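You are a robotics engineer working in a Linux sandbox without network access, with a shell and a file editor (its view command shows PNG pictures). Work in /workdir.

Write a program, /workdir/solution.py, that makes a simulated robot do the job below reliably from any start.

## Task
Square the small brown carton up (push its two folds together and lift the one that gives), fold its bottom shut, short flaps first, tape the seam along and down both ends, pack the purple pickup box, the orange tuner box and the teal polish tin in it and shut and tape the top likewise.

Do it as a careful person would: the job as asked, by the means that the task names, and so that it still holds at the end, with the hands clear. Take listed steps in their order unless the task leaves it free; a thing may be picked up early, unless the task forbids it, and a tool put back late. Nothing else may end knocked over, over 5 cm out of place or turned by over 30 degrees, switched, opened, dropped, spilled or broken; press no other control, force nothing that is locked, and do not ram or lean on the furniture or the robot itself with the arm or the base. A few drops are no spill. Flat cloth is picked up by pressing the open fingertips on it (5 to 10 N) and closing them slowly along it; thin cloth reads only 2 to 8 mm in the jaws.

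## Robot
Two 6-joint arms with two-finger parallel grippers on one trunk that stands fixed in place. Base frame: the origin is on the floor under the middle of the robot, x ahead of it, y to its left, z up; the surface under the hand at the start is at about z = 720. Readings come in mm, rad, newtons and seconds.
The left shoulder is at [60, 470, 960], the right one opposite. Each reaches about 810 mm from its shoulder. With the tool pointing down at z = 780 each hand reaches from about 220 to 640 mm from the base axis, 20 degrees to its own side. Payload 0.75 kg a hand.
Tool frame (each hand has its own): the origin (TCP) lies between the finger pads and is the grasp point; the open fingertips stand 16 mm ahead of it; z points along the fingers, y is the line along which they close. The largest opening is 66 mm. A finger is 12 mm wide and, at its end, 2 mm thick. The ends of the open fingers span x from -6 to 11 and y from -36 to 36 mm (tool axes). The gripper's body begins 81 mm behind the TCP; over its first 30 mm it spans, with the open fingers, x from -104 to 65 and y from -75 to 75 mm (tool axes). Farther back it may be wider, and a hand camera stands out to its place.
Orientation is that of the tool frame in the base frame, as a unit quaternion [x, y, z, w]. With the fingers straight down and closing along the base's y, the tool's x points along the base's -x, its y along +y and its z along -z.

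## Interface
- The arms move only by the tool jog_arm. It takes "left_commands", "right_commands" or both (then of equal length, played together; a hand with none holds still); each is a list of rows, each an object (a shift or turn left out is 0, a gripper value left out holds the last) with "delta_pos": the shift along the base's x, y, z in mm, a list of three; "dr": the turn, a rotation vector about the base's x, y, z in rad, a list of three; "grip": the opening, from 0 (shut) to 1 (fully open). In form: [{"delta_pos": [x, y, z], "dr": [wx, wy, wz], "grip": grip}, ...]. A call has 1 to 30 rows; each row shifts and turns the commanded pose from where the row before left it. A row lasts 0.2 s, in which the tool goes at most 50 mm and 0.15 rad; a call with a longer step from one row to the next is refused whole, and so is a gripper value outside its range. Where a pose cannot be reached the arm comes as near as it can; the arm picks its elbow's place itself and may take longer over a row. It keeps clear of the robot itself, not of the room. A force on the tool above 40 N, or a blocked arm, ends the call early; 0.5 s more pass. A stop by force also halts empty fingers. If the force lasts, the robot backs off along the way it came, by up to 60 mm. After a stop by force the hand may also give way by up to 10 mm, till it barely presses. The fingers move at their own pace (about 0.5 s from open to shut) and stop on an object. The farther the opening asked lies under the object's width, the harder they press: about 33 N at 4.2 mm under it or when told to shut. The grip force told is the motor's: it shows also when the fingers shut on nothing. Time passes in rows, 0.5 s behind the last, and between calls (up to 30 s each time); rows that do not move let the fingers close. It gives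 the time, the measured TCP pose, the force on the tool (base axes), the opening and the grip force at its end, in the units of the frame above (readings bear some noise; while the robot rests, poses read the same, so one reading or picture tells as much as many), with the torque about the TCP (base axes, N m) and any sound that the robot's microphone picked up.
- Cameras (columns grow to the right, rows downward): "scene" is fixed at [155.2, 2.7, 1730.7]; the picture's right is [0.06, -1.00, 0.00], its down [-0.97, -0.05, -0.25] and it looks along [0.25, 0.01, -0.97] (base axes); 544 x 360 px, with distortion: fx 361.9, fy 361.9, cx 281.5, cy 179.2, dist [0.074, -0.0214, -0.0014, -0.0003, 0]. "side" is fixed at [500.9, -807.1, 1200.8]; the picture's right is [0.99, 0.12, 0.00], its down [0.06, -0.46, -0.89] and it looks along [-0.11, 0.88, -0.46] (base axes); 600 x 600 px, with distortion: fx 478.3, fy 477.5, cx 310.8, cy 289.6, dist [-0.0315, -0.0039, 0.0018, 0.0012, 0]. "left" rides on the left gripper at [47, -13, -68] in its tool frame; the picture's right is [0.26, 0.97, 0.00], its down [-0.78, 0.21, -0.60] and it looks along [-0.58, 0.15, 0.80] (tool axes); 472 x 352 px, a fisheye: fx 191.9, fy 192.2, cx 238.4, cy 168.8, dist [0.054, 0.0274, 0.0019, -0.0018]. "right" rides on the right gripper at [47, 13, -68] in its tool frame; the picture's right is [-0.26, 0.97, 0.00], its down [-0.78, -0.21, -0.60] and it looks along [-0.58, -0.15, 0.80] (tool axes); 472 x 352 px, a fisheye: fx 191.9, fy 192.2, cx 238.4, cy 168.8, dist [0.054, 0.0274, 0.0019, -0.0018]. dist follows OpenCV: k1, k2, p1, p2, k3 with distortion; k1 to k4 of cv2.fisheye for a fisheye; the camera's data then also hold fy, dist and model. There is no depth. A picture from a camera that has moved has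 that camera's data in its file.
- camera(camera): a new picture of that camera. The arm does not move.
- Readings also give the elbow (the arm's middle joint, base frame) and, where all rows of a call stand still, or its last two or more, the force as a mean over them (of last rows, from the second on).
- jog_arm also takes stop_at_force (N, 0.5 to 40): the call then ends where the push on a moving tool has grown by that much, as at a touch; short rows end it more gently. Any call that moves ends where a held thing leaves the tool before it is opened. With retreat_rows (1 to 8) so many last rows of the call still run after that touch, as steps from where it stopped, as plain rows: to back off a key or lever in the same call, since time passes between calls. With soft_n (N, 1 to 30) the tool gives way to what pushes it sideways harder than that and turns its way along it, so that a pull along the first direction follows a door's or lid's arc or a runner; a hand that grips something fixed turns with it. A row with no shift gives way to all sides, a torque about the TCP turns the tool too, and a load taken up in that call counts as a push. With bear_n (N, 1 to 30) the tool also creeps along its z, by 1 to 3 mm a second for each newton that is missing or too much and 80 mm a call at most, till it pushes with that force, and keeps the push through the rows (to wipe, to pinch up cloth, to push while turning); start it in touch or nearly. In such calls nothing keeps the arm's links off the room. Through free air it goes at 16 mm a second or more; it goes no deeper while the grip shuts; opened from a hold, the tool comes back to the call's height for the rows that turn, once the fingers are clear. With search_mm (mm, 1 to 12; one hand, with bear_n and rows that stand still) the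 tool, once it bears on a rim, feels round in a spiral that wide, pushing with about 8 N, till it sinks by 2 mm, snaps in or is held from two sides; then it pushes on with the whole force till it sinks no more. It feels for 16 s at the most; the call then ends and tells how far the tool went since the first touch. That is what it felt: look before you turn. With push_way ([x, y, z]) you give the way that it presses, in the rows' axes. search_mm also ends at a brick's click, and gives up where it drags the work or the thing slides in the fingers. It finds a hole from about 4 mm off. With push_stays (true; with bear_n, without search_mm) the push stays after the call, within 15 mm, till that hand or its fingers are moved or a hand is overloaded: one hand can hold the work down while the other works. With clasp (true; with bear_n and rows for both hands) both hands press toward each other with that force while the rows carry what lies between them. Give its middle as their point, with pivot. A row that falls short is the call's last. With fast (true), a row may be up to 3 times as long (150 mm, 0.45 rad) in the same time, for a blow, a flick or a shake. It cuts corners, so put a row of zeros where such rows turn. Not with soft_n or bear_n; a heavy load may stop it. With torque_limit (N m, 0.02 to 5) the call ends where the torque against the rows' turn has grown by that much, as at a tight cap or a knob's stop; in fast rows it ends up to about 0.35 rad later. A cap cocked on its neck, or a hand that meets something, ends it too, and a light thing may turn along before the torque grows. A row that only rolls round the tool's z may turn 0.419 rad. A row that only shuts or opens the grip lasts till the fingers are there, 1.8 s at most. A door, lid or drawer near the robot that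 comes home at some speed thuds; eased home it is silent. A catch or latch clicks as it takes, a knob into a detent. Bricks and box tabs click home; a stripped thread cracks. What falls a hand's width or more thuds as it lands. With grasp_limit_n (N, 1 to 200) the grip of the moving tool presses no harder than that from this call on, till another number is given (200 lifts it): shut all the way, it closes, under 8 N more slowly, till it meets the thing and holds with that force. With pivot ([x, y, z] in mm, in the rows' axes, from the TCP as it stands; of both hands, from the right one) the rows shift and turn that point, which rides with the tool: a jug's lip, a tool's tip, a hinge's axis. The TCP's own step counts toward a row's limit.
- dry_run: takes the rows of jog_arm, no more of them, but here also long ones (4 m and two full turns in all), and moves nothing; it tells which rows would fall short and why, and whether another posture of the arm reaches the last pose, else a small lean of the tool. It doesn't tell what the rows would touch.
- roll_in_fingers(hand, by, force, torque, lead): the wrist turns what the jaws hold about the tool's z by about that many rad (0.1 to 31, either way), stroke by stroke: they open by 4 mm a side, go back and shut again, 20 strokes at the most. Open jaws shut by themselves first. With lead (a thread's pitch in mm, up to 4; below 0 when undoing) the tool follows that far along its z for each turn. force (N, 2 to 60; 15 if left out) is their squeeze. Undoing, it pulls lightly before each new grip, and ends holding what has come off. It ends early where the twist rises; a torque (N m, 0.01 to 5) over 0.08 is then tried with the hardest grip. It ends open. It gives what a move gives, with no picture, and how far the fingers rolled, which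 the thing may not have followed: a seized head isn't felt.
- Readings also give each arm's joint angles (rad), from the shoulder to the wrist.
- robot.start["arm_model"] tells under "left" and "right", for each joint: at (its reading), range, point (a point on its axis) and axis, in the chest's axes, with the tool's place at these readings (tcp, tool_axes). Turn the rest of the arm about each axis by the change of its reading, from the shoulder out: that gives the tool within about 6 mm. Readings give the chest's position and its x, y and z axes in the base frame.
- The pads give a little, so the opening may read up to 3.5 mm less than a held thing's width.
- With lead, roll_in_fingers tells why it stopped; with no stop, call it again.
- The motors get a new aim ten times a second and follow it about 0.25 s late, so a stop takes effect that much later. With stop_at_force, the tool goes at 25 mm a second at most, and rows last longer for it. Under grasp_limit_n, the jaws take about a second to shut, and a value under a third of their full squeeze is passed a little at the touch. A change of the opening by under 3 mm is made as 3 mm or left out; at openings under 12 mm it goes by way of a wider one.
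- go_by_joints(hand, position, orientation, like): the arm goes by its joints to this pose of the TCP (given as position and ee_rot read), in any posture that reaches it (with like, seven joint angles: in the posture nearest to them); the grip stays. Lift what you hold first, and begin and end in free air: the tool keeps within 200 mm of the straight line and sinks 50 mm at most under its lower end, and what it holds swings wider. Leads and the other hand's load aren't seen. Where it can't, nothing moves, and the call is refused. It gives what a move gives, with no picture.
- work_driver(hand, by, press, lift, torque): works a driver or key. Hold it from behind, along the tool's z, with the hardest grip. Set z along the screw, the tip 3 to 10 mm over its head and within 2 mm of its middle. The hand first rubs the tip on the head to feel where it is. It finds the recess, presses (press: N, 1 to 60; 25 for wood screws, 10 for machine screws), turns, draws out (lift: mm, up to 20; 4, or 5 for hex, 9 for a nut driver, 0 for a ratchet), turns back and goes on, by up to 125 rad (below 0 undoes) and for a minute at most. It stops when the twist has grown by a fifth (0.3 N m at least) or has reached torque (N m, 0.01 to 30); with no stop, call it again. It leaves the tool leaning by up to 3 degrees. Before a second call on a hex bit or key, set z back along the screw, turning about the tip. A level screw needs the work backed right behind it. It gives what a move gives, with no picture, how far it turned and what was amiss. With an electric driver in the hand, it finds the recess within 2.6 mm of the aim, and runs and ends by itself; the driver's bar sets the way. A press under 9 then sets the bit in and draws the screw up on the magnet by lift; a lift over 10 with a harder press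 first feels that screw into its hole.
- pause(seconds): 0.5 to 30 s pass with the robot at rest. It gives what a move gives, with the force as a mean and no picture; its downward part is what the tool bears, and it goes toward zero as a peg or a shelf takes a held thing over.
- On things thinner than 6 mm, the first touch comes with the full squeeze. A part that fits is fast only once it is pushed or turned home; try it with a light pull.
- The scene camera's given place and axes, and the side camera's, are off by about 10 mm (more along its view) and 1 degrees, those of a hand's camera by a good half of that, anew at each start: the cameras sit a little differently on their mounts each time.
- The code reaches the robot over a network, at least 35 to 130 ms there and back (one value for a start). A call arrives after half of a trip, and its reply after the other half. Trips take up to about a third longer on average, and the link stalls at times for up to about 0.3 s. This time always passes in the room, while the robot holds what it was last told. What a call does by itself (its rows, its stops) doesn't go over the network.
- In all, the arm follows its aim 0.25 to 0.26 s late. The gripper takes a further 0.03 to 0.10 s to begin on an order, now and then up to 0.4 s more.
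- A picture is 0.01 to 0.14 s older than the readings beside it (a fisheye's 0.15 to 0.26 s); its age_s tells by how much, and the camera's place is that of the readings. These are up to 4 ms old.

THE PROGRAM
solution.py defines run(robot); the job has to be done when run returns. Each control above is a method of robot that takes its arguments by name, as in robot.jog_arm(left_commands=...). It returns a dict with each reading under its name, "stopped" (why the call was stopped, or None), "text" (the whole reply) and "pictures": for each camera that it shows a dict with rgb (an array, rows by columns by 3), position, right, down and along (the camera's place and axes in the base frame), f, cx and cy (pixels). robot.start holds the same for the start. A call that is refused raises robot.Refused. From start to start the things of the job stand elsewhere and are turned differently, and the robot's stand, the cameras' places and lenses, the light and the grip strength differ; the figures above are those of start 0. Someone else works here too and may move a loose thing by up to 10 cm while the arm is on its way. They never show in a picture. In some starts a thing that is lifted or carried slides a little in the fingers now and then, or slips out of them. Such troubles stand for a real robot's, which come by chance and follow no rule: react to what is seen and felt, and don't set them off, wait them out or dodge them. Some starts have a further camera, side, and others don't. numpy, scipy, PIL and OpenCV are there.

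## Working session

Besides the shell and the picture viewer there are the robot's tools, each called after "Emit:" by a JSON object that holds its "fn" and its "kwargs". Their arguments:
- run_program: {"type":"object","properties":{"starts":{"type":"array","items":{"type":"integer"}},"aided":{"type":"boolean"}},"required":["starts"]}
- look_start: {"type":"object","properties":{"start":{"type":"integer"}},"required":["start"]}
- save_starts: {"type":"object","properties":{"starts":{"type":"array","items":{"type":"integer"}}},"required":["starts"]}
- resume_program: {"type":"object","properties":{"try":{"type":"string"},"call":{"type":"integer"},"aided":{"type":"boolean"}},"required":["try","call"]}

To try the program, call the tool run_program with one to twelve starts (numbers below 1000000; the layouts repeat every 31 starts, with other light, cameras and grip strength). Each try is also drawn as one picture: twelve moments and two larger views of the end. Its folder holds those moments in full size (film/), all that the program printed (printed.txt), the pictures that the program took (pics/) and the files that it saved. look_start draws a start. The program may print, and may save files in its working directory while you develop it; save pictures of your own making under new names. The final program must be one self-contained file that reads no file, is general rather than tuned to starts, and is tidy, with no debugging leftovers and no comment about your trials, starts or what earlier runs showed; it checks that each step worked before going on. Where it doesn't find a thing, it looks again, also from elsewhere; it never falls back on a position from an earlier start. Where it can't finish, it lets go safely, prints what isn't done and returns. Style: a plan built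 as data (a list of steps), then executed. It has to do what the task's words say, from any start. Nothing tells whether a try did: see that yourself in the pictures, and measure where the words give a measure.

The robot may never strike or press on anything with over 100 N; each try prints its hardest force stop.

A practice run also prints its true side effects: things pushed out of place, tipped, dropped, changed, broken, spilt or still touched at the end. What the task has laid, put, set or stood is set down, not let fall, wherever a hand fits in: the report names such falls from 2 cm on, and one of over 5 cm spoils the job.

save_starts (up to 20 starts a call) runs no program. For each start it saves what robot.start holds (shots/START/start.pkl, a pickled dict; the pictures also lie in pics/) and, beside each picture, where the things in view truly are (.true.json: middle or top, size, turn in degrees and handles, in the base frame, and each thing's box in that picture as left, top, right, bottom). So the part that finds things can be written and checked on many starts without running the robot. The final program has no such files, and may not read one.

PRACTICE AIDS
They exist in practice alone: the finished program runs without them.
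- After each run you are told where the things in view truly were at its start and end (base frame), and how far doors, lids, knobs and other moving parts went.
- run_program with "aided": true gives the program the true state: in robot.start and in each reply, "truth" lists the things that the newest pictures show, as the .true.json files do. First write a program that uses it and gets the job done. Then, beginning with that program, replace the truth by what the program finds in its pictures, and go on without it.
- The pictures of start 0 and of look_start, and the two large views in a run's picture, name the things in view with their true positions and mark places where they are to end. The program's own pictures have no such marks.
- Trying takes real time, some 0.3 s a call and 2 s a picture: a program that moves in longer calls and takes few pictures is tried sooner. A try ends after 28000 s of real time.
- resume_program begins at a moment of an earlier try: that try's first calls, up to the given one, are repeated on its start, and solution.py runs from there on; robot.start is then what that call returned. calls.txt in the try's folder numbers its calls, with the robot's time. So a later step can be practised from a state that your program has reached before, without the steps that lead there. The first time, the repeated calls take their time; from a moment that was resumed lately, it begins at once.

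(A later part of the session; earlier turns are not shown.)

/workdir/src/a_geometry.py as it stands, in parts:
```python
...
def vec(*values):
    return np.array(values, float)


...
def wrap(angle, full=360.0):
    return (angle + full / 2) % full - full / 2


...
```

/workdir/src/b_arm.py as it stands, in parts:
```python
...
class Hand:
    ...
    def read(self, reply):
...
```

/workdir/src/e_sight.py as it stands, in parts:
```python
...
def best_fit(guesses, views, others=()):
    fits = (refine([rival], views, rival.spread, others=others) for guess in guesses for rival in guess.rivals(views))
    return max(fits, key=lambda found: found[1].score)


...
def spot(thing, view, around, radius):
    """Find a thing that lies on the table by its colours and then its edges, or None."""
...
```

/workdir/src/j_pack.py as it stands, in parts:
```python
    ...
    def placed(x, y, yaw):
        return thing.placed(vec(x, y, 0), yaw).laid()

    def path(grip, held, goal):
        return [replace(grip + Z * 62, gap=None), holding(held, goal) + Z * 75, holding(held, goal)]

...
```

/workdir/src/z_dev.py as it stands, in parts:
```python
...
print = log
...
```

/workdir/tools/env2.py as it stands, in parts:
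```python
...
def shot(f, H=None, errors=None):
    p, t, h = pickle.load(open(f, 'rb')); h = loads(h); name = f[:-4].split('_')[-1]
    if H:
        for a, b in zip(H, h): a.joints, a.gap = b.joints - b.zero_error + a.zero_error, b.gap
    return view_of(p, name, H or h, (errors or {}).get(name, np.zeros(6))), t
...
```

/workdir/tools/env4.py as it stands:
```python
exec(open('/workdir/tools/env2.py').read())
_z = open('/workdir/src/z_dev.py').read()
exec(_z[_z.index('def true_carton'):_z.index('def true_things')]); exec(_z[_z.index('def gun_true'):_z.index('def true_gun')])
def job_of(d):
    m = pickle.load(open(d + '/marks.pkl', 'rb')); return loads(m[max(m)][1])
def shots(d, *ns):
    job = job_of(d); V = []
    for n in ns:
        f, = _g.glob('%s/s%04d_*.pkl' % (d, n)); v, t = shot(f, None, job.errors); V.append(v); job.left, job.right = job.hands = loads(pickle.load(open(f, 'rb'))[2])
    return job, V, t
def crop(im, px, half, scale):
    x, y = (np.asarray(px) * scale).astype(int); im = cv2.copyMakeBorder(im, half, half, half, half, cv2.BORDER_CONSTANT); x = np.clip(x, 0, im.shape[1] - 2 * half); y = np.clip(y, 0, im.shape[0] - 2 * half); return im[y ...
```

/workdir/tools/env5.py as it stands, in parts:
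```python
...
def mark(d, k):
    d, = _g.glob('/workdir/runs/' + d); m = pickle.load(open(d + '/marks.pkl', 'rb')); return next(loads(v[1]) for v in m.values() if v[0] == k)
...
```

```bash
cd /workdir; cat tools/env5.py; cat tools/first.sh; cat tools/raw.py; ls runs | tail -14; df -h /workdir | tail -1
```

```text
exec(open('/workdir/tools/env4.py').read())
def log(*a): print(*a)
def sh(*a): pass
rg = ri = rs = sh
def mark(d, k):
    d, = _g.glob('/workdir/runs/' + d); m = pickle.load(open(d + '/marks.pkl', 'rb')); return next(loads(v[1]) for v in m.values() if v[0] == k)
def why(h, P, job, *but):
    st = in_step({h: P}, 200, 50)[h]; q, room = max((h.track(st, f) for f in (0, 1)), key=lambda r: r[1]); cl = h.clearance(q, job.obstacles('carton', *but), max(p.gap or 0 for p in P))
    k = int(np.argmax([norm(p.force) for p in st]))
    return 'room%.2f cl%d@%d/%d str%d jump%.2f q5[%d %d]' % (room, cl.min(), cl.argmin(), len(cl), norm(h.pose(q[k] + h.give(q[k], st[k])).p - h.pose(q[k]).p), np.abs(np.diff(q, axis=0)).max(), *np.degrees([q[:, 4].min(), q[:, 4].max()]))
#!/bin/bash
# for each start of the newest run (or run $1): the last step reached and the first troubles
cd /workdir; N=${1:-$(ls runs | tail -1 | cut -d_ -f1)}
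for R in runs/${N}_*; do echo "# $R: $(grep -E '^[0-9]+ == ' $R/log.txt | tail -1 | cut -c1-90)"; grep -E -m${M:-4} -B${B:-0} "TROUBLE|REFUSED|thud|Traceback|^[0-9]+ (letting|[a-z ]+: )" $R/log.txt | grep -v "^--" | cut -c1-${W:-200}; done
"""raw.py RUN n... : the saved pictures side by side"""
import sys, glob, pickle, numpy as np, cv2
ims = []
for n in sys.argv[2:]:
    f, = glob.glob('/workdir/runs/%s/s%04d_*.pkl' % (sys.argv[1], int(n))); p, t, _ = pickle.load(open(f, 'rb')); im = p['rgb']; ims.append(cv2.resize(im, (im.shape[1] * 400 // im.shape[0], 400)))
    for k, v in t.items():
        if 'gun' in k: print(n, k, v['centre'], v['yaw'], v['tilt'], v.get('foot_top_z'), 'seen at', v['n'])
cv2.imwrite('/workdir/view/m.png', np.hstack(ims)[..., ::-1])
082_start49
082_start52
083_start50
083_start51
083_start54
083_start55
083_start56
083_start57
083_start58
083_start59
083_start60
083_start61
083_start62
083_start66
/dev/vda        252G   11G   71G  13% /
```

```bash
cd /workdir; cat tools/env4.py; cat src/c_vision.py | sed -n 1,255p
```

```text
exec(open('/workdir/tools/env2.py').read())
_z = open('/workdir/src/z_dev.py').read()
exec(_z[_z.index('def true_carton'):_z.index('def true_things')]); exec(_z[_z.index('def gun_true'):_z.index('def true_gun')])
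def job_of(d):
    m = pickle.load(open(d + '/marks.pkl', 'rb')); return loads(m[max(m)][1])
def shots(d, *ns):
    job = job_of(d); V = []
    for n in ns:
        f, = _g.glob('%s/s%04d_*.pkl' % (d, n)); v, t = shot(f, None, job.errors); V.append(v); job.left, job.right = job.hands = loads(pickle.load(open(f, 'rb'))[2])
    return job, V, t
def crop(im, px, half, scale):
    x, y = (np.asarray(px) * scale).astype(int); im = cv2.copyMakeBorder(im, half, half, half, half, cv2.BORDER_CONSTANT); x = np.clip(x, 0, im.shape[1] - 2 * half); y = np.clip(y, 0, im.shape[0] - 2 * half); return im[y:y + 2 * half, x:x + 2 * half]


# ---------------------------------------------------------------------------------------------------------------------
# Vision: cameras, and the fit of outline models to the edges in their pictures
# ---------------------------------------------------------------------------------------------------------------------
@dataclass
class Camera:
    place: np.ndarray
    axes: np.ndarray
    focal: np.ndarray
    centre: np.ndarray
    dist: np.ndarray
    fisheye: bool

    @classmethod
    def of(cls, picture):
        u, _, vt = np.linalg.svd(np.column_stack([picture['right'], picture['down'], picture['along']]))
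        return cls(vec(*picture['position']), u @ vt, vec(picture['f'], picture.get('fy', picture['f'])),
                   vec(picture['cx'], picture['cy']), vec(*picture.get('dist', [0] * 5)),
                   picture.get('model') == 'fisheye')

    def moved(self, by, about=None):
        """The camera shifted by the first three values and turned by the last three, about itself or a point."""
        about, turned = self.place if about is None else about, rotation(by[3:6])
        return replace(self, place=about + by[:3] + turned @ (self.place - about), axes=turned @ self.axes)

    def pixel(self, points):
        q, k = (points - self.place) @ self.axes, self.dist
        if self.fisheye:
            r = norm(q[..., :2]) + 1e-9
            t = np.arctan2(r, q[..., 2])
            d = q[..., :2] * (t * np.polyval([*k[3::-1], 1], np.minimum(t * t, 3)) / r)[..., None]
        else:
            d = q[..., :2] / np.maximum(q[..., 2:], 1e-3)
            x, y = d[..., 0], d[..., 1]
            r2 = np.minimum(x * x + y * y, 2)
            skew = np.stack([2 * k[2] * x * y + k[3] * (r2 + 2 * x * x), k[2] * (r2 + 2 * y * y) + 2 * k[3] * x * y], -1)
            d = d * np.polyval([k[4], k[1], k[0], 1], r2)[..., None] + skew
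        return d * self.focal + self.centre

    def ray(self, pixels):
        want = (np.asarray(pixels, float) - self.centre) / self.focal
        d = want.copy()
        for _ in range(25):
            r = norm(d)[..., None] + 1e-9
            q = np.concatenate([d * np.sin(r) / r, np.cos(r)] if self.fisheye else [d, np.ones_like(r)], -1)
            way = unit(q) @ self.axes.T
            d = d + 0.6 * (want - (self.pixel(self.place + way * 100) - self.centre) / self.focal)
        return way

    def on_level(self, pixels, z):
        way = self.ray(pixels)
        return self.place + way * ((z - self.place[2]) / way[..., 2])[..., None]


def sample(image, pixels):
    """The image's values at pixel positions of any shape; zero outside it."""
    flat = np.clip(pixels, -1e4, 1e4).astype(np.float32).reshape(-1, 2)
    padded = np.resize(flat, (-(-len(flat) // 1024), 1024, 2))
    values = cv2.remap(image, padded, None, cv2.INTER_LINEAR).reshape(-1, *image.shape[2:])
    return values[:len(flat)].reshape(pixels.shape[:-1] + image.shape[2:])


def above(value, level, softness):
    return np.clip((value - level) / softness + 0.5, 0, 1)


class View:
    """A picture with its camera, and which of its pixels are not taken up by the robot."""

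    def __init__(self, picture):
        self.given = self.camera = Camera.of(picture)
        self.rgb, self.hand, self.told = picture['rgb'], None, None
        red, green, blue = np.log(cv2.GaussianBlur(self.rgb.astype(np.float32), (0, 0), 0.7) + 6).transpose(2, 0, 1)
        self.tone, self.redness, self.yellowness = (red + green + blue) / 3, red - green, green - blue
        self.marks = np.dstack([self.tone, 2.0 * self.yellowness - 2.4 * self.redness, 0.5 * (red - blue)])
        self.usable = np.zeros(self.tone.shape, np.float32)
        self.usable[3:-3, 3:-3] = 1
        if self.camera.fisheye:
            rows, columns = np.indices(self.tone.shape)
            self.usable *= np.hypot(columns - self.camera.centre[0], rows - self.camera.centre[1]) < 226

    def leave_out(self, points, margin=3):
        """Ignore the pixels covered by the convex body with these corners."""
        pairs = (points[:, None] + points[None]).reshape(-1, 3) / 2
        ahead = pairs[unit(pairs - self.camera.place) @ self.camera.axes[:, 2] > 0.15]
        if len(ahead):
            hull = cv2.convexHull(np.round(self.camera.pixel(ahead)).astype(np.int32))
            cv2.fillPoly(self.usable, [hull], 0)
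            cv2.polylines(self.usable, [hull], True, 0, 2 * margin + 1)

    @cached_property
    def colours(self):
        """How much each pixel is of each named colour, from 0 to 1, judged against the table's own colour."""
        x, y = np.meshgrid(np.arange(220, 590, 8.0), np.arange(-600, 380, 8.0))
        pixels = self.camera.pixel(np.dstack([x, y, np.full_like(x, TABLE)]))
        planes = np.dstack([self.tone, self.redness, self.yellowness])
        seen = sample(planes, pixels)[sample(self.usable, pixels) > 0.99]
        tone, redness, yellowness = np.median(seen if len(seen) > 50 else planes[self.usable > 0], axis=0)
        r, y = (self.redness - redness) / (redness + yellowness), (self.yellowness - yellowness) / (redness + yellowness)
        hue = np.degrees(np.arctan2(self.yellowness, self.redness) - np.arctan2(yellowness, redness))
        maps = {'card': above(hue, 3.8, 4) * above(r + y, -0.45, 0.2) * above(-hue, -25, 5),
                'purple': above(-y, 0.65, 0.3) * above(r, -0.45, 0.2),
                'orange': above(r + y, 0.55, 0.4) * above(y, 0.2, 0.2),
                'red': above(r, 0.55, 0.3) * above(-y, -0.3, 0.3),
                'white': above(-r - y, 0.35, 0.2) * above(self.tone - tone, 0.4, 0.2),
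                'grey': above(-r - y, 0.25, 0.3)}
        maps['any'] = np.max(list(maps.values()), axis=0)
        weakest = np.log(self.rgb.min(2) + 6.0)
        maps['pale'] = above(weakest - cv2.GaussianBlur(weakest, (0, 0), 4), 0.08, 0.16)
        return {name: share.astype(np.float32) for name, share in maps.items()}

    def edge_strength(self, pixels, normals, offsets):
        """How much like an edge the picture is, from 0 to 1, at the offsets across each piece of outline."""
        along = normals[..., ::-1] * (1, -1)
        grid = pixels[:, None] + normals[:, None] * offsets[:, None]
        change = sum(sample(self.marks, grid + (along * a + normals * 0.8)[:, None])
                     - sample(self.marks, grid + (along * a - normals * 0.8)[:, None]) for a in (-3, -1, 1, 3)) / 4
        size = norm(change)
        crest = (size >= np.roll(size, 1, 1)) & (size >= np.roll(size, -1, 1))
        crest[:, 0] = crest[:, -1] = False
        return crest * size ** 2 / (size ** 2 + 0.07 ** 2) * (sample(self.usable, grid) > 0.99)


@dataclass
class Outline:
    """Straight edges that may show in a picture, and the parallelograms that may hide them."""
    edges: np.ndarray
    faces: np.ndarray

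    def __add__(self, other):
        return Outline(np.concatenate([self.edges, other.edges]), np.concatenate([self.faces, other.faces]))

    @classmethod
    def of_box(cls, box):
        corners = box.corners()
        return cls(corners[BOX_EDGES], corners[BOX_FACES])

    @classmethod
    def of_rounded(cls, box, eye):
        """A box with rounded edges, which shows only its silhouette; the other edges shrink to nothing."""
        outline, local = cls.of_box(box), (eye - box.middle) @ box.axes
        for k, (i, j) in enumerate(BOX_EDGES):
            facing = (local * CORNERS[i] > box.size / 2)[CORNERS[i] == CORNERS[j]]
            if facing.sum() != 1:
                outline.edges[k, 1] = outline.edges[k, 0]
        return outline

    @classmethod
    def of_drum(cls, middle, axes, radius, length, eye):
        """A cylinder along the third of the axes, as seen from the eye."""
        local = (eye - middle) @ axes
        graze = np.degrees(np.arccos(min(1, radius / (norm(local[:2]) + 1e-9))))
        angles = azimuth(local) + np.r_[np.arange(0, 360, 22.5), graze, -graze]
        ring = np.column_stack([cosd(angles), sind(angles)]) @ axes[:, :2].T * radius
        low, high = middle + ring - axes[:, 2] * length / 2, middle + ring + axes[:, 2] * length / 2
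        i, j = np.arange(16), np.arange(1, 17) % 16
        edges = [np.stack(pair, 1) for pair in ((low[i], low[j]), (high[i], high[j]), (low[16:], high[16:]))]
        caps = [rim[k:16:4] for rim in (low, high) for k in range(4)]
        return cls(np.concatenate(edges), np.concatenate([np.stack([low[i], low[j], high[j], high[i]], 1), caps]))

    def points(self, which, share):
        return self.edges[which, 0] + (self.edges[which, 1] - self.edges[which, 0]) * share[:, None]

    def hides(self, eye, points):
        origin, a, b = self.faces[:, 0], self.faces[:, 1] - self.faces[:, 0], self.faces[:, 3] - self.faces[:, 0]
        normal, way = np.cross(a, b), points - eye
        reach = ((origin - eye) * normal).sum(1) / (way @ normal.T + 1e-9)
        hit = eye + way[:, None] * reach[..., None] - origin
        area = (normal ** 2).sum(1)
        u, v = (hit * np.cross(b, normal)).sum(2) / area, (hit * np.cross(normal, a)).sum(2) / area
        ahead = (reach > 0) & ((1 - reach) * norm(way)[:, None] > 4)
        return (ahead & (u > 0) & (u < 1) & (v > 0) & (v < 1)).any(1)

    def pieces(self, view, camera, step=7, everywhere=False):
        """The pieces of the edges that show: their edge, their place along it, their pixel and their normal."""
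        ends = camera.pixel(self.edges)
        counts = np.clip(np.round(norm(ends[:, 1] - ends[:, 0]) / step), 1, 40).astype(int)
        which = np.repeat(np.arange(len(counts)), counts)
        share = np.concatenate([(np.arange(n) + 0.5) / n for n in counts])
        points = self.points(which, share)
        pixels = camera.pixel(points)
        along = camera.pixel(self.points(which, share + 0.01)) - pixels
        shown = ((sample(view.usable, pixels) > 0.99) | everywhere) & ~self.hides(camera.place, points)
        shown &= norm(along) * 100 / counts[which] > 1.5
        return which[shown], share[shown], pixels[shown], unit(along[shown, ::-1] * (1, -1))


@dataclass
class Fit:
    values: np.ndarray
    match: float
    count: int
    doubt: np.ndarray
    score: float


def fit(model, guess, spread, blurs=(4, 3, 2, 1.5, 1, 0.8, 0.7), start=None):
    """Move the model's values, known to within the spread, till its outlines lie on edges.

    The model gives a list of (view, camera, outline) for any values. The blurs, in pixels, narrow round by round."""
    guess, spread = np.array(guess, float), np.array(spread, float)
    values, free = np.array(guess if start is None else start, float), np.flatnonzero(spread)
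    for blur in blurs:
        nudged = [model(values + np.eye(len(values))[i] * spread[i] * 0.01) for i in free]
        offsets = np.linspace(-1, 1, 4 * int(2.5 * blur + 1) + 1) * int(2.5 * blur + 1)
        normal, pull, found = np.eye(len(free)), (guess - values)[free] / spread[free], [np.zeros(0)]
        for k, (view, camera, outline) in enumerate(model(values)):
            which, share, pixels, normals = outline.pieces(view, camera)
            if not len(which):
                continue
            likely = view.edge_strength(pixels, normals, offsets) * np.exp(-0.5 * (offsets / blur) ** 2)
            total = likely.sum(1)
            miss = likely @ offsets / (total + 1e-9)
            slope = np.array([((m[k][1].pixel(m[k][2].points(which, share)) - pixels) * normals).sum(1) * 100
                              for m in nudged]).T
            weight = total / (total + 0.25) / (blur ** 2 + 0.5)
            normal, pull = normal + slope.T @ (slope * weight[:, None]), pull + slope.T @ (weight * miss)
            found.append(np.minimum(total, 1))
        values[free] += np.linalg.solve(normal, pull) * spread[free]
    found, doubt = np.concatenate(found), np.zeros(len(values))
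    doubt[free] = np.sqrt(np.diag(np.linalg.inv(normal))) * spread[free]
    score = np.log((found + 0.15) / 0.4).sum() - 0.5 * (((values - guess)[free] / spread[free]) ** 2).sum()
    return Fit(values, found.sum() / max(len(found), 1), len(found), doubt, score)


def slab(a, b, length, width):
    """The distance from a rectangle in a thing's top, below zero inside it."""
    return lambda u, v: np.maximum(np.abs(u - a) - length / 2, np.abs(v - b) - width / 2)


def disc(a, b, radius):
    return lambda u, v: np.hypot(u - a, v - b) - radius


def locate(view, paint, z, around, radius, yaws, cell=3.0):
    """For each yaw: how well and where, at the height z, the patches of colour stand out from what is round them."""
    reach = np.arange(-70, 71) * cell
    u, v = np.meshgrid(reach, reach)
    half = int(max(np.hypot(u, v)[shape(u, v) < 15].max() for _, shape in paint) / cell) + 1
    u, v = np.meshgrid(*[np.arange(-half, half + 1) * cell] * 2)
    x, y = np.meshgrid(*[np.arange(-int(radius / cell) - half, int(radius / cell) + half + 1) * cell] * 2)
    pixels = view.camera.pixel(at_height(around, z) + x[..., None] * X + y[..., None] * Y)
    maps = {name: (sample(view.colours[name], pixels) - 0.15) * sample(view.usable, pixels) for name, _ in paint}
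    peaks = []
    for yaw in yaws:
        score = 0
        for name, shape in paint:
            d = shape(u * cosd(yaw) + v * sind(yaw), v * cosd(yaw) - u * sind(yaw))
            inside, ring = d < 0, (d > 2) & (d < 15)
            kernel = (inside / inside.sum() - ring / ring.sum()) / len(paint)
            score = score + cv2.matchTemplate(maps[name], kernel.astype(np.float32), cv2.TM_CCORR)
        row, column = np.unravel_index(score.argmax(), score.shape)
        peaks.append((score[row, column], yaw, at_height(around, z) + vec(x[0, column + half], y[row + half, 0], 0)))
    return peaks
```

```bash
cd /workdir; grep -n -E "TROUBLE" runs/083_start57/log.txt | head -3; awk '/== 5/,0' runs/083_start57/log.txt | head -40 | cut -c1-200
```

```text
70:266 TROUBLE [('tape', 2142), ('take_gun', 1943), ('gun_below', 1923)] 
75:286 TROUBLE [('tape', 2142), ('take_gun', 1943), ('gun_below', 1923)] 
80:306 TROUBLE [('tape', 2142), ('take_gun', 1943), ('gun_below', 1923)] 
241 == 5 tape the bottom t473
245  look carton m0.59 n160 err [0 0 -1] th0 [-1 4 6 -8] C[393 -135 841] d-69 th90 B[52 87 52 87]
249 near l e[-1 0 -1] f[-3 3 1] o40 r e[1 -2 -3] f[-1 -1 1] o40 C[393 -135 841] d-69 th90 B[52 87 52 87]
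250 shoved l e[-4 -1 -3] f[3 -1 0] o40 r e[-2 1 -3] f[-2 -2 1] o40 C[384 -146 841] d-47 th89 B[50 88 50 88]
256  look carton m0.54 n279 err [-1 0 0] th0 [-1 3 49 86] C[383 -146 841] d-48 th89 B[50 88 0 0]
262  look gun m0.30 n180 err [-8 26 5]
266 tape the bottom: the gun has moved
266 TROUBLE [('tape', 2142), ('take_gun', 1943), ('gun_below', 1923)] 
271  l e[-1 -3 8] f[0 -1 0] r e[-4 1 -6] f[-1 0 2] o52 C[383 -145 841] d-48 th89 B[50 88 50 88]
276  look carton m0.55 n280 err [-2 0 0] th0 [-1 2 46 85] C[383 -146 841] d-48 th89 B[50 88 0 0]
282  look gun m0.27 n185 err [-7 25 13]
286 tape the bottom: the gun has moved
286 TROUBLE [('tape', 2142), ('take_gun', 1943), ('gun_below', 1923)] 
291  l e[2 -2 15] f[1 0 -1] r e[-4 2 -6] f[1 0 1] o52 C[383 -145 841] d-47 th89 B[50 88 50 88]
296  look carton m0.54 n280 err [-1 0 0] th0 [-1 3 45 85] C[383 -146 841] d-48 th89 B[50 88 0 0]
302  look gun m0.29 n180 err [-8 26 5]
306 tape the bottom: the gun has moved
306 TROUBLE [('tape', 2142), ('take_gun', 1943), ('gun_below', 1923)] 
311  l e[1 -4 15] f[0 -1 0] r e[-5 1 -5] f[0 0 1] o52 C[383 -145 841] d-47 th89 B[50 88 50 88]
317  look carton m0.53 n279 err [-1 0 0] th0 [-1 2 45 86] C[383 -146 841] d-48 th89 B[50 88 0 0]
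323  look gun m0.26 n183 err [-5 24 12]
327 tape the bottom: the gun has moved
327 TROUBLE [('tape', 2142), ('take_gun', 1943), ('gun_below', 1923)] 
332  l e[2 0 4] f[-1 0 0] r e[-5 2 -6] f[0 -1 1] o52 C[383 -145 841] d-47 th89 B[50 88 50 88]
335 FAILED Trouble('gave up') [] 
340  l e[2 -2 9] f[-1 0 0] r e[-2 -2 -2] f[0 0 -2] C[383 -146 841] d-48 th89 B[50 88 0 0]
```

```bash
cd /workdir; ls runs/083_start57/s02[56]*; cat tools/pic.py; cat tools/env2.py | head -60; grep gauge runs/083_start57/log.txt
```

```text
runs/083_start57/s0255_scene.pkl
runs/083_start57/s0256_side.pkl
runs/083_start57/s0257_scene.pkl
runs/083_start57/s0258_side.pkl
runs/083_start57/s0260_scene.pkl
runs/083_start57/s0261_side.pkl
runs/083_start57/s0262_right.pkl
runs/083_start57/s0266_right.pkl
runs/083_start57/s0268_scene.pkl
runs/083_start57/s0269_side.pkl
"""pic.py RUN name radius n... : crops of the pictures numbered n round the thing, with its true outline"""
exec(open('/workdir/tools/env5.py').read())
D, name, rad = sys.argv[1], sys.argv[2], float(sys.argv[3]); job = mark(D, 1); ims = []
for n in sys.argv[4:]:
    f, = _g.glob('/workdir/runs/%s/s%04d_*.pkl' % (D, int(n))); v, t = shot(f, None, job.errors)
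    if name == 'carton': true = true_carton(t); true.middle = true.middle + job.shift0
    else: T = t[NAMES[name]]; true = job.things[name].placed(vec(*T['centre']) + job.shift0, T['yaw']); true.middle[2] = T['centre'][2]; print(n, T['centre'], T['yaw'], 'tilt', T['tilt'])
    r = int(rad * pickle.load(open(f, 'rb'))[0]['f'] / norm(true.middle - v.camera.place)); k = 200 / r
    P = draw(v, v.camera, true.outline(v.camera.place), k) if not os.environ.get('PLAIN') else cv2.resize(v.rgb, None, fx=k, fy=k)
    ims.append(label(crop(P, v.camera.pixel(true.middle), 200, k), f[-12:-4]))
sheet(ims, min(4, len(ims)))
import glob as _g, json, pickle, os, sys, time
for _f in sorted(_g.glob('/workdir/src/[a-y]_*.py')): exec(compile(open(_f).read(), _f, 'exec'), globals())
np.set_printoptions(precision=1, suppress=True, linewidth=200)
def start(s): return pickle.load(open(f'/workdir/shots/{s}/start.pkl', 'rb'))
def truth0(s):
    t = {}
    for c in ['scene', 'side', 'left', 'right']:
        for th in json.load(open(f'/workdir/shots/{s}/pics/000_{c}.true.json'))['things']: t[th['name'].replace('small brown ', '')] = th
    return t
def draw(view, cam, outline, scale=2, im=None, colour=(0, 255, 255)):
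    if im is None: im = cv2.resize(view.rgb, None, fx=scale, fy=scale, interpolation=cv2.INTER_CUBIC)
    _, _, px, n = outline.pieces(view, cam, 5)
    for p in (px + 0.5) * scale - 0.5: cv2.circle(im, (int(p[0] * 16), int(p[1] * 16)), 14, colour, -1, cv2.LINE_AA, 4)
    return im
def sheet(ims, cols, path='/workdir/view/m.png'):
    h = max(i.shape[0] for i in ims); w = max(i.shape[1] for i in ims); o = np.zeros((h * -(-len(ims) // cols), w * cols, 3), np.uint8)
    for k, i in enumerate(ims): o[k // cols * h:k // cols * h + i.shape[0], k % cols * w:k % cols * w + i.shape[1]] = i
    cv2.imwrite(path, o[..., ::-1])
def label(im, t): im = np.ascontiguousarray(im); cv2.putText(im, str(t), (3, 13), 0, 0.45, (255, 255, 0)); return im
NAMES = {'carton': 'carton', 'board': 'order board', 'purple box': 'purple pickup box', 'orange box': 'orange tuner box', 'tin': 'teal polish tin', 'gun': 'red tape gun'}
def true_carton(T, shear=90, still=False):
    T = {k[7:]: t for k, t in T.items() if k.startswith('carton ') and 'pivot' in t}
    n = max(t.get('n', 0) for t in T.values()); T = {k: t for k, t in T.items() if t.get('n', 0) == n or still}
    th = [180 - t['now'] if k == 'back wall' else t['now'] for k, t in T.items() if k.endswith('wall')]
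    m = Carton(vec(0, 0, 0), np.eye(3), th[0] if th else shear, np.zeros((2, 4))); A, B = [], []; g = m.slant; o = np.cross(g, Z)
    for k, t in T.items():
        w = k.split()
        if w[1] == 'wall': p, ax = m.at(*{'right': (1, -1), 'back': (1, 1), 'left': (-1, 1)}[w[0]]), Z
        else:
            e = 1 if w[1] == 'bottom' else -1; m.bends[(e + 1) // 2, ['front', 'right', 'back', 'left'].index(w[0])] = t['now']
            p, ax = {'front': (m.at(0, -1, e * 50.5) - Y * 1.7, -X), 'back': (m.at(0, 1, e * 50.5) + Y * 1.7, X), 'right': (m.at(1, 0, e * 47) + o * 1.7, -g), 'left': (m.at(-1, 0, e * 47) - o * 1.7, g)}[w[0]]; ax = ax * e
        A += [p - ax * 30, p + ax * 30]; B += [vec(*t['pivot']) - vec(*t['axis']) * 30, vec(*t['pivot']) + vec(*t['axis']) * 30]
    A, B = np.array(A), np.array(B); R = Rotation.align_vectors(B - B.mean(0), A - A.mean(0))[0].as_matrix()
    return Carton(B.mean(0) - R @ A.mean(0), R, m.shear, m.bends)
def true_things(t):
    out = {'carton': true_carton(t, still=True)}
    for k, o in {**goods(), 'board': Block(vec(0, 0, TABLE + 4.5), np.eye(3), vec(150, 290, 9), 'any'), 'gun': Gun(vec(0, 0, TABLE + 29), np.eye(3))}.items():
        if NAMES[k] in t: out[k] = o.placed(vec(*t[NAMES[k]]['centre']), t[NAMES[k]]['yaw'])
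    return out
import io
class _U(pickle.Unpickler):
    def persistent_load(s, i): return None if i == 'robot' else globals()[i]
def loads(b): return _U(io.BytesIO(b)).load()
def shot(f, H=None, errors=None):
    p, t, h = pickle.load(open(f, 'rb')); h = loads(h); name = f[:-4].split('_')[-1]
    if H:
        for a, b in zip(H, h): a.joints, a.gap = b.joints - b.zero_error + a.zero_error, b.gap
    return view_of(p, name, H or h, (errors or {}).get(name, np.zeros(6))), t
SURVEYS = sorted(_g.glob('/workdir/runs/06[12]_*'))
def last_truth(d): return pickle.load(open(sorted(_g.glob(d + '/s*.pkl'))[-1], 'rb'))[1]
54  gauge [7.2 -0.8 0] c[0 0 -1] b[4 -1 -1] p[5 -2 -1] o[4 -1 -1] t[2 0 0] g[-171 -23 -7]
```

```bash
cd /workdir; head -20 runs/083_start57/log.txt | cut -c1-200; python3 tools/raw.py 083_start57 3 260 262 266
```

```text
0 == 0 look round and calibrate t0
54  gauge [7.2 -0.8 0] c[0 0 -1] b[4 -1 -1] p[5 -2 -1] o[4 -1 -1] t[2 0 0] g[-171 -23 -7]
54 == 1 square the carton up t119
54  best [418.8 -231.2 -73.8] 0.0 now 14.2
57  look carton m0.70 n202 err [0 0 -1] th0 C[359 -238 726] d-69 th2
64 slid to [411 -231 726] -69 r e[0 3 0] f[-7 3 21] o65 C[408 -229 726] d-68 th2
69  look carton m0.70 n219 err [0 -1 -1] th0 C[406 -230 726] d-68 th2
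76  look carton m0.63 n356 err [1 -1 -1] th0 C[406 -230 726] d-68 th2
84 down [0 0 0.6] [0 0 1.7] l e[0 0 0] f[0 0 0] o40 r e[-2 1 0] f[3 0 -2] o40 C[406 -230 726] d-68 th2
85 ramp l e[1 4 0] f[3 -5 15] o40 r e[-2 1 0] f[3 -1 -3] o40 C[402 -219 726] d-68 th2
86 ramp l e[-1 5 0] f[-2 4 5] o40 r e[-3 3 1] f[3 -4 0] o40 C[400 -216 726] d-69 th2
87 ramp l e[-1 5 0] f[-5 12 9] o40 r e[-3 0 0] f[7 -12 -2] o40 C[400 -215 726] d-69 th2
88 ramp l e[-1 5 0] f[-9 19 7] o40 r e[-2 -1 0] f[9 -20 -1] o40 C[399 -215 726] d-69 th2
89 ramp l e[-1 5 0] f[-8 20 5] o40 r e[-2 -1 0] f[8 -20 0] o40 C[399 -215 726] d-69 th2
90 th14 l tip[3 -1] e[-6 0] f[-19 3] r tip[9 -1] e[0 3] f[19 1] z [4 4] near 4 th15 x-0
91 th38 l tip[2 0] e[-6 0] f[-4 16] r tip[9 -1] e[1 2] f[8 1] z [4 4] near 4 th39 x0
93 th131 l tip[0 0] e[0 1] f[-10 -3] r tip[9 11] e[-2 2] f[9 3] z [3 126] near 126 th135 x-0
101  look carton m0.64 n251 err [-1 0 -1] th-1 C[398 -203 793] d-69 th86
101 == 2 stand it on end t223
108  look carton m0.64 n360 err [-1 0 -1] th0 C[398 -203 793] d-69 th86
3 red tape gun [347.0, -520.0, 749.0] 7.0 0 [720.0, 778.0] seen at 3
260 red tape gun [347.0, -520.0, 749.0] 7.0 0 [720.0, 778.0] seen at 260
262 red tape gun [347.0, -520.0, 749.0] 7.0 0 [720.0, 778.0] seen at 262
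266 red tape gun [347.0, -520.0, 749.0] 7.0 0 [720.0, 778.0] seen at 266
```

View /workdir/view/m.png

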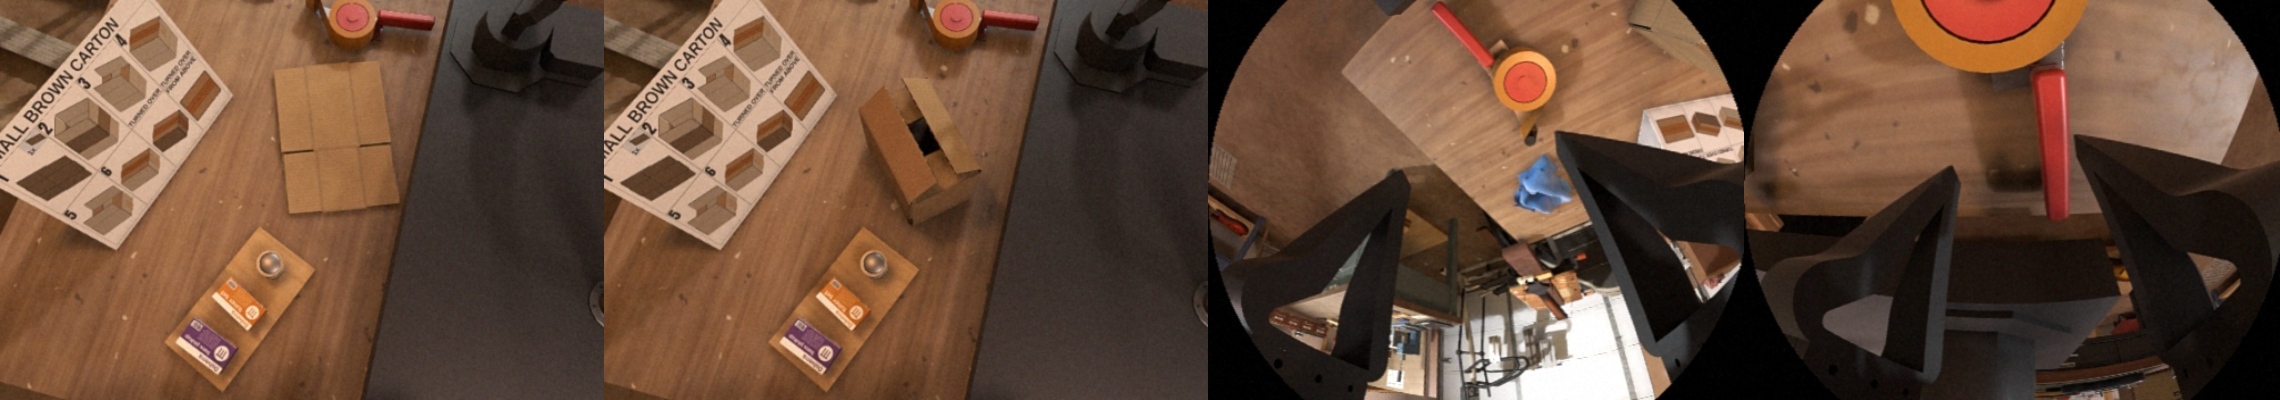

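```bash
cd /workdir; cat tools/t_spot.py; cat tools/marks.py; cat > tools/t_find.py <<'EOF'
"""t_find.py RUNGLOB: for every (scene, side, right) triple of a lying gun, what each view's spot gives"""
exec(open('/workdir/tools/env5.py').read())
for d in sorted(_g.glob('/workdir/runs/' + sys.argv[1])):
    try: job = mark(os.path.basename(d), 1)
    except Exception: continue
    fs = {int(os.path.basename(f)[1:5]): f for f in _g.glob(d + '/s*.pkl')}
    ns = [n for n in sorted(fs) if fs[n].endswith('scene.pkl') and fs.get(n + 2, '').endswith('right.pkl') and fs.get(n + 1, '').endswith('side.pkl') and n > 45][:int(sys.argv[2])]
    for n in ns:
        V = [shot(fs[k], None, job.errors) for k in (n, n + 1, n + 2)]; t = V[0][1]['red tape gun']; V = [v for v, _ in V]
        if t['tilt'] > 3: continue
        true = job.things['gun'].placed(vec(*t['centre']) + job.shift0, t['yaw']); out = []; C = []
        def err(f): return np.r_[(f.middle - true.middle)[:2], wrap(f.yaw - true.yaw)].round()
        for v in V:
            f = spot(true, v, true.middle + vec(20, -20, 0), 170)
            out.append('%s %s' % (v.name[:2], err(f) if f else None))
            if f: C.append(f)
        if C:
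            (f,), r = best_fit(C, V); out.append('=> %s m%.2f s%.0f' % (err(f), r.match, r.score))
        (f,), r = best_fit([true], V); out.append('true %s m%.2f s%.0f' % (err(f), r.match, r.score))
        print(os.path.basename(d), n, t['centre'][:2], *out, flush=True)
EOF
timeout 550 python3 tools/t_find.py '083_*' 1
```

```text
"""scores of true and false finds of the goods and the gun in saved scene / side pictures"""
exec(open('/workdir/tools/env5.py').read())
import random; random.seed(1)
def best(thing, view, around, radius):
    top = thing.middle[2] + thing.size[2] / 2 * (not isinstance(thing, Tin)); plain = len(thing.paint()) == 1
    yaws = [0] if isinstance(thing, Tin) else range(0, 360, 6)
    score, yaw, place = max(locate(view, thing.paint(), top, around, radius, yaws, 2.5), key=lambda p: p[0])
    (found,), r = best_fit([thing.placed(place, yaw)], [view]); return found, score, r.match, r.count
rows = []
for d in sorted(_g.glob('/workdir/runs/08[23]_*')):
    fs = _g.glob(d + '/s*_scene.pkl') + _g.glob(d + '/s*_side.pkl'); random.shuffle(fs); job = job_of(d)
    for f in fs[:5]:
        v, t = shot(f, None, job.errors); T = true_things(t); n = int(f.split('/')[-1][1:5])
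        for name in SLOTS:
            if name not in T: continue
            th = T[name]; usable = v.usable.copy()
            for k, o in T.items():
                if k not in (name, 'board'):
                    for b in o.boxes(): v.leave_out(b.corners(), 0)
            for around in (th.middle, vec(random.uniform(300, 550), random.uniform(-350, 100), 0)):
                found, s, m, c = best(th, v, around, 170); e = norm((found.middle - th.middle)[:2])
                if around is th.middle or e > 15: rows.append((name, v.name, e < 15, s, m, c, d[-2:], n))
            v.usable = usable
pickle.dump(rows, open('/tmp/spot.pkl', 'wb'))
for name in SLOTS:
    for cam in ('scene', 'side'):
        for ok in (True, False):
            R = np.array([r[3:6] for r in rows if r[:3] == (name, cam, ok)]).reshape(-1, 3); R = R[(R[:, 0] > 0.25) & (R[:, 1] > 0.3) | ok]
            if len(R): print(name[:3], cam, ok, len(R), 'score', np.percentile(R[:, 0] * 100, (0, 5, 20, 50, 90, 100)).round(), 'match', np.percentile(R[:, 1] * 100, (0, 5, 20, 50, 90, 100)).round(), 'sum', np.percentile((R[:, 0] + R[:, 1]) * 100, (0, 5, 20, 50, 90, 100)).round())
exec(open('/workdir/tools/env5.py').read())
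def latest(step=1):
    out = {}
    for D in sorted(_g.glob('/workdir/runs/*/marks.pkl')):
        d = D.split('/')[-2]
        if int(d[:3]) < 66 or not _g.glob('/workdir/runs/%s/s001*' % d): continue
        try: out[int(d.split('start')[1]) % 31] = (d, mark(d, step))
        except Exception as e: pass
    return dict(sorted(out.items()))
083_start50 54 [400.0, -400.0] sc [-3.  2.  0.] si [-1. -6. 10.] ri [-3. -3.  0.] => [-3.  2.  0.] m0.65 s209 true [-3.  2.  0.] m0.65 s213
083_start51 52 [448.0, -460.0] sc [-4.  2.  1.] si [-4. -5. 11.] ri [-2. -0.  1.] => [-5.  2.  1.] m0.70 s200 true [-5.  2.  1.] m0.70 s198
083_start54 52 [372.0, -564.0] sc [-3.  3.  0.] si [-4.  5.  1.] ri [-2. -0.  1.] => [-3.  3.  0.] m0.74 s213 true [-3.  3.  0.] m0.75 s212
083_start55 52 [388.0, -476.0] sc [-1.  4.  0.] si [ 1. -8. 11.] ri [ 2. -1.  1.] => [-0. -1.  1.] m0.60 s159 true [-0. -1.  1.] m0.61 s162
083_start57 52 [347.0, -520.0] sc None si None ri [-3. -4. -0.] => [-7.  2. -0.] m0.65 s133 true [-7.  2. -0.] m0.64 s129
083_start58 52 [472.0, -511.0] sc [-0.  4.  0.] si [ -5.  34. -14.] ri [ 9. -2.  1.] => [1. 5. 1.] m0.65 s101 true [1. 4. 1.] m0.65 s100
083_start59 52 [398.0, -505.0] sc [-1.  3.  0.] si None ri [ 0. -1.  0.] => [-3.  1. -0.] m0.66 s209 true [-3.  1. -0.] m0.67 s211
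083_start60 52 [404.0, -452.0] sc [-2.  4. -0.] si None ri [ 1.  3. -0.] => [-2.  4. -0.] m0.71 s165 true [-2.  4. -0.] m0.71 s164
083_start61 52 [367.0, -477.0] sc [-5.  3. -0.] si [-7.  1.  0.] ri [-5. -2.  0.] => [-7.  1.  0.] m0.63 s189 true [-7.  1.  1.] m0.63 s188
083_start62 52 [378.0, -535.0] sc [-4.  2. -0.] si [-5.  3. -0.] ri [-2. -4. -0.] => [-4.  3. -0.] m0.69 s187 true [-4.  3. -0.] m0.68 s185
083_start66 52 [432.0, -343.0] sc [-4.  2. -1.] si [ -9. -21.   7.] ri [-2. -2.  0.] => [-4. -1. -0.] m0.66 s183 true [-4. -1. -0.] m0.66 s182
```

```bash
cd /workdir; awk '$1>=690 && $1<=800' runs/083_start61/log.txt | cut -c1-210; sed -n '725,740p' runs/083_start61/calls.txt | cut -c1-150
```

```text
691 astride l e[-1 1 1] f[1 0 1] o66 in [5 3 18] C [-357 275] z [729.0, 779.0] tilt 0 dy-46 C[408 -188] d-54 
692 held l e[-2 2 -1] f[-1 0 4] o50 in [5 3 17] C [-358 275] z [729.0, 779.0] tilt 0 dy-46 C[408 -188] d-54 
695 low l e[0 -1 0] f[-4 3 -1] o50 in [1 2 16] C [-202 143] z [731.0, 782.0] tilt 0 dy-46 C[408 -188] d-54 
698 down l e[6 -2 8] f[-4 4 0] o50 in [2 2 16] C [-194 147] z [725.0, 775.0] tilt 0 dy-45 C[408 -188] d-54 
699 open l e[6 -2 8] f[0 0 0] o66 in [4 2 21] C [-196 146] z [720.0, 770.0] tilt 0 dy-45 C[408 -188] d-54 
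705  look tin m0.68 n43 err [3 -1 0]
710  look tin m0.63 n89 err [2 -1 0]
712  look tin m0.60 n76 err [3 -1 0]
715 astride r e[1 0 0] f[-3 -5 1] o66 in [6 4 17] C [-196 146] z [720.0, 770.0] tilt 0 dy75 C[408 -188] d-54 
716 held r e[1 1 0] f[-3 -5 2] o50 in [7 3 17] C [-196 146] z [720.0, 770.0] tilt 0 dy75 C[408 -188] d-54 
719 over r e[0 1 -2] f[4 3 -1] o50 in [3 2 16] C [-1 31] z [902.0, 952.0] tilt 0 dy75 C[408 -188] d-54 
722 low r e[2 0 0] f[-3 -5 3] o50 in [5 2 17] C [1 30] z [740.0, 790.0] tilt 1 dy75 C[408 -188] d-54 
727 down r e[2 1 2] f[-6 -4 8] o50 in [4 3 17] C [2 35] z [735.0, 786.0] tilt 1 dy75 C[408 -188] d-54 
728 open r e[4 1 1] f[-3 -4 5] o63 in [9 3 27] C [4 36] z [723.0, 774.0] tilt 0 dy74 C[408 -188] d-54 
732  look carton m0.49 n252 err [0 -2 -1] th0 [2 -1 0 1] C[407 -187 772] d-54 th86
733  shows [1 0.5 1 0.1]
733 == 11 fold the short top flaps t1286
737  look carton m0.45 n188 err [0 -2 -1] th-1 [3 1 0 38] C[408 -188 772] d-54 th87 T[-1 0 0 -38]
741 near l e[3 2 5] f[-4 4 0] o40 r e[1 -1 0] f[-3 -1 1] o40 C[408 -188 772] d-54 th87 T[-1 0 0 -32]
742 shoved l e[-1 0 5] f[4 -1 -4] o40 r e[1 -3 0] f[3 -4 -2] o40 C[385 -134 772] d-56 th87 T[-1 0 0 -29]
748  look carton m0.48 n242 err [1 -2 -1] th0 [0 -1 0 -7] C[387 -140 772] d-58 th87
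751  stances (0, 54) (0, 54)
756  look carton m0.53 n385 err [0 -2 -1] th-1 [0 -1 1 23] C[388 -140 772] d-58 th87 T[-1 0 0 -29]
760  l e[0 0 -4] f[-2 2 2] o0 r e[-5 1 -5] f[6 -2 -1] o0 C[374 -121 772] d-60 th87 T[-1 7 0 -38]
761  l e[-1 0 -2] f[-2 2 6] o0 r e[4 -13 -5] f[2 -4 2] o0 C[369 -114 772] d-61 th87 T[-1 7 0 -13]
762  l e[2 -7 27] f[-9 20 29] o0 r e[10 -18 1] f[-3 -10 11] o0 C[370 -115 772] d-60 th87 T[-1 2 0 -7]
769  look carton m0.42 n253 err [0 -3 -1] th-1 [1 60 1 76] C[372 -119 772] d-60 th87 T[-1 2 -1 -19]
769 == 12 fold the long top flaps t1372
775  stances (-8, 54) (0, 48)
780  look carton m0.42 n468 err [1 -3 -1] th-1 [1 61 2 74] C[372 -119 772] d-60 th87 T[-1 2 -1 -19]
785  l e[-2 4 -17] f[-3 8 13] r e[4 -23 -23] f[2 -5 0] C[368 -100 772] d-55 th87 T[-1 1 -1 120]
786  l e[-3 0 -6] f[-12 18 31] o62 r e[3 -23 -24] f[8 -5 -2] C[368 -100 772] d-55 th87 T[-1 1 -1 105]
787  ! stopped in row 3 (left hand): the force on the tool passed its limit at 40 N (the readings are from after the 
787 fold the long top flaps: stopped in row 3 (left hand): the force on the tool passed its limit at 40 N (the readings are from after the stop); the commanded pose is now the measured one
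787 TROUBLE [('fold_long_flaps', 1812), ('follow', 1777), ('move', 353), ('send', 348)] [(546, 'purple pickup box'), (589, 'orange tuner box'), (728, 'teal polish tin'), (742, 'purple pickup box'), (742, 'orang
792  l e[2 0 1] f[0 0 1] o61 r e[0 0 0] f[-4 0 1] C[369 -101 772] d-55 th87 T[-1 1 1 99] B[90 90 90 0]
725 1276.1 s jog_arm
726 1277.3 s jog_arm
727 1278.1 s jog_arm
728 1279.1 s jog_arm
729 1282.6 s jog_arm
730 1286.7 s jog_arm
731 1286.8 s camera
732 1287.0 s camera
733 1288.0 s camera
734 1293.9 s jog_arm
735 1300.6 s jog_arm
736 1300.7 s camera
737 1300.8 s camera
738 1302.4 s jog_arm
739 1303.2 s jog_arm
740 1304.0 s jog_arm
```

```bash
cd /workdir; awk '$1>=640 && $1<=740' runs/083_start55/log.txt | cut -c1-210
```

```text
640  look tin m0.46 n84 err [-1 -2 0]
645  look tin m0.50 n116 err [-2 -2 0]
647  look tin m0.60 n75 err [-3 -2 0]
651 astride r e[0 1 4] f[-2 -4 1] o66 in [4 -2 22] C [-265 53] z [720.0, 770.0] tilt 0 dy-47 C[415 -196] d-53 
652 held r e[1 1 4] f[-2 -3 1] o50 in [4 -2 22] C [-265 53] z [720.0, 770.0] tilt 0 dy-47 C[415 -196] d-53 
655 over r e[1 0 0] f[0 0 0] o50 in [6 2 20] C [0 29] z [899.0, 950.0] tilt 0 dy-47 C[415 -196] d-53 
659 low r e[-4 8 4] f[-12 5 29] o50 in [7 1 18] C [-27 31] z [742.0, 797.0] tilt 4 dy-46 C[424 -210] d-55 
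666 down r e[13 13 5] f[-4 -3 0] o50 in [7 0 18] C [-31 43] z [747.0, 800.0] tilt 3 dy-47 C[463 -175] d-53 
667 open r e[12 17 7] f[-5 -3 2] o63 in [18 -7 35] C [-32 42] z [727.0, 784.0] tilt 6 dy-51 C[468 -176] d-53 
671  look carton m0.54 n193 err [1 -1 0] th0 [3 0 0 1] C[456 -185 772] d-53 th87
673  shows [0.1 0.4 0.4 1]
673 == 11 fold the short top flaps t1182
677  look carton m0.63 n143 err [0 -1 0] th0 [1 1 0 1] C[456 -185 772] d-53 th88 B[90 90 0 90]
678  ! stopped in row 3 (right hand): the force on the tool passed its limit at 47 N (the readings are from after the 
678 fold the short top flaps: stopped in row 3 (right hand): the force on the tool passed its limit at 47 N (the readings are from after the stop); the commanded pose is now the measured one
678 TROUBLE [('fold_short_flaps', 1791), ('bring', 1662), ('settle', 367), ('move', 353)] [(520, 'purple pickup box'), (526, 'purple pickup box'), (541, 'purple pickup box'), (667, 'teal polish tin'), (668, 'pu
683  l e[1 1 1] f[4 -2 -1] o39 r e[0 0 0] f[-2 -1 5] o40 C[456 -185 772] d-53 th88 T[0 0 16 0] B[90 90 0 90]
689  look carton m0.60 n168 err [0 -2 0] th0 [2 0 0 1] C[458 -185 772] d-51 th87 T[0 0 5 0]
693  look carton m0.66 n140 err [0 -1 0] th0 [1 1 0 1] C[459 -185 772] d-52 th88 T[0 0 5 0] B[0 90 0 90]
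696 near l e[-1 1 -1] f[-4 4 1] o40 r e[2 -1 -1] f[-3 -1 2] o40 C[459 -185 772] d-52 th88 T[0 0 5 0]
697 shoved l e[-2 1 -2] f[3 -1 -3] o39 r e[2 -2 0] f[4 -1 -4] o40 C[385 -133 772] d-56 th88 T[0 0 5 0]
703  look carton m0.53 n173 err [0 -2 1] th0 [1 -1 0 0] C[384 -133 772] d-56 th88 T[0 0 5 0]
706  stances (0, 54) (0, 54)
711  look carton m0.58 n367 err [0 -2 0] th-1 [0 -1 0 -1] C[384 -133 772] d-56 th88 T[0 0 5 0]
715  l e[-13 6 -19] f[-13 16 4] o0 r e[17 -26 -3] f[13 -11 -1] o0 C[389 -141 772] d-57 th88 T[0 2 5 3]
716  ! stopped in row 6 (right hand): the arm was blocked (hand on something outside); the commanded pose is now the 
716 fold the short top flaps: stopped in row 6 (right hand): the arm was blocked (hand on something outside); the commanded pose is now the measured one
716 TROUBLE [('fold_short_flaps', 1795), ('follow', 1777), ('move', 353), ('send', 348)] [(520, 'purple pickup box'), (526, 'purple pickup box'), (541, 'purple pickup box'), (667, 'teal polish tin'), (668, 'pur
721  l e[0 0 0] f[2 -2 -1] o0 r e[0 0 0] f[0 0 -1] o0 C[400 -148 772] d-52 th88 T[0 2 5 1]
728  look carton m0.56 n166 err [1 -1 0] th0 [2 -1 -1 3] C[400 -148 772] d-52 th87 T[0 1 5 0]
732  look carton m0.66 n125 err [1 -1 0] th0 [2 1 -1 1] C[400 -148 772] d-52 th88 T[0 1 5 1] B[0 90 0 90]
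736 near l e[-3 0 -1] f[-2 3 2] o40 r e[0 -1 0] f[-2 -1 2] o40 C[400 -148 772] d-52 th88 T[0 1 5 1]
737 shoved l e[-3 0 -1] f[4 -1 -2] o38 r e[2 -4 -1] f[3 -4 -5] o40 C[385 -134 772] d-55 th88 T[0 1 5 1]
```

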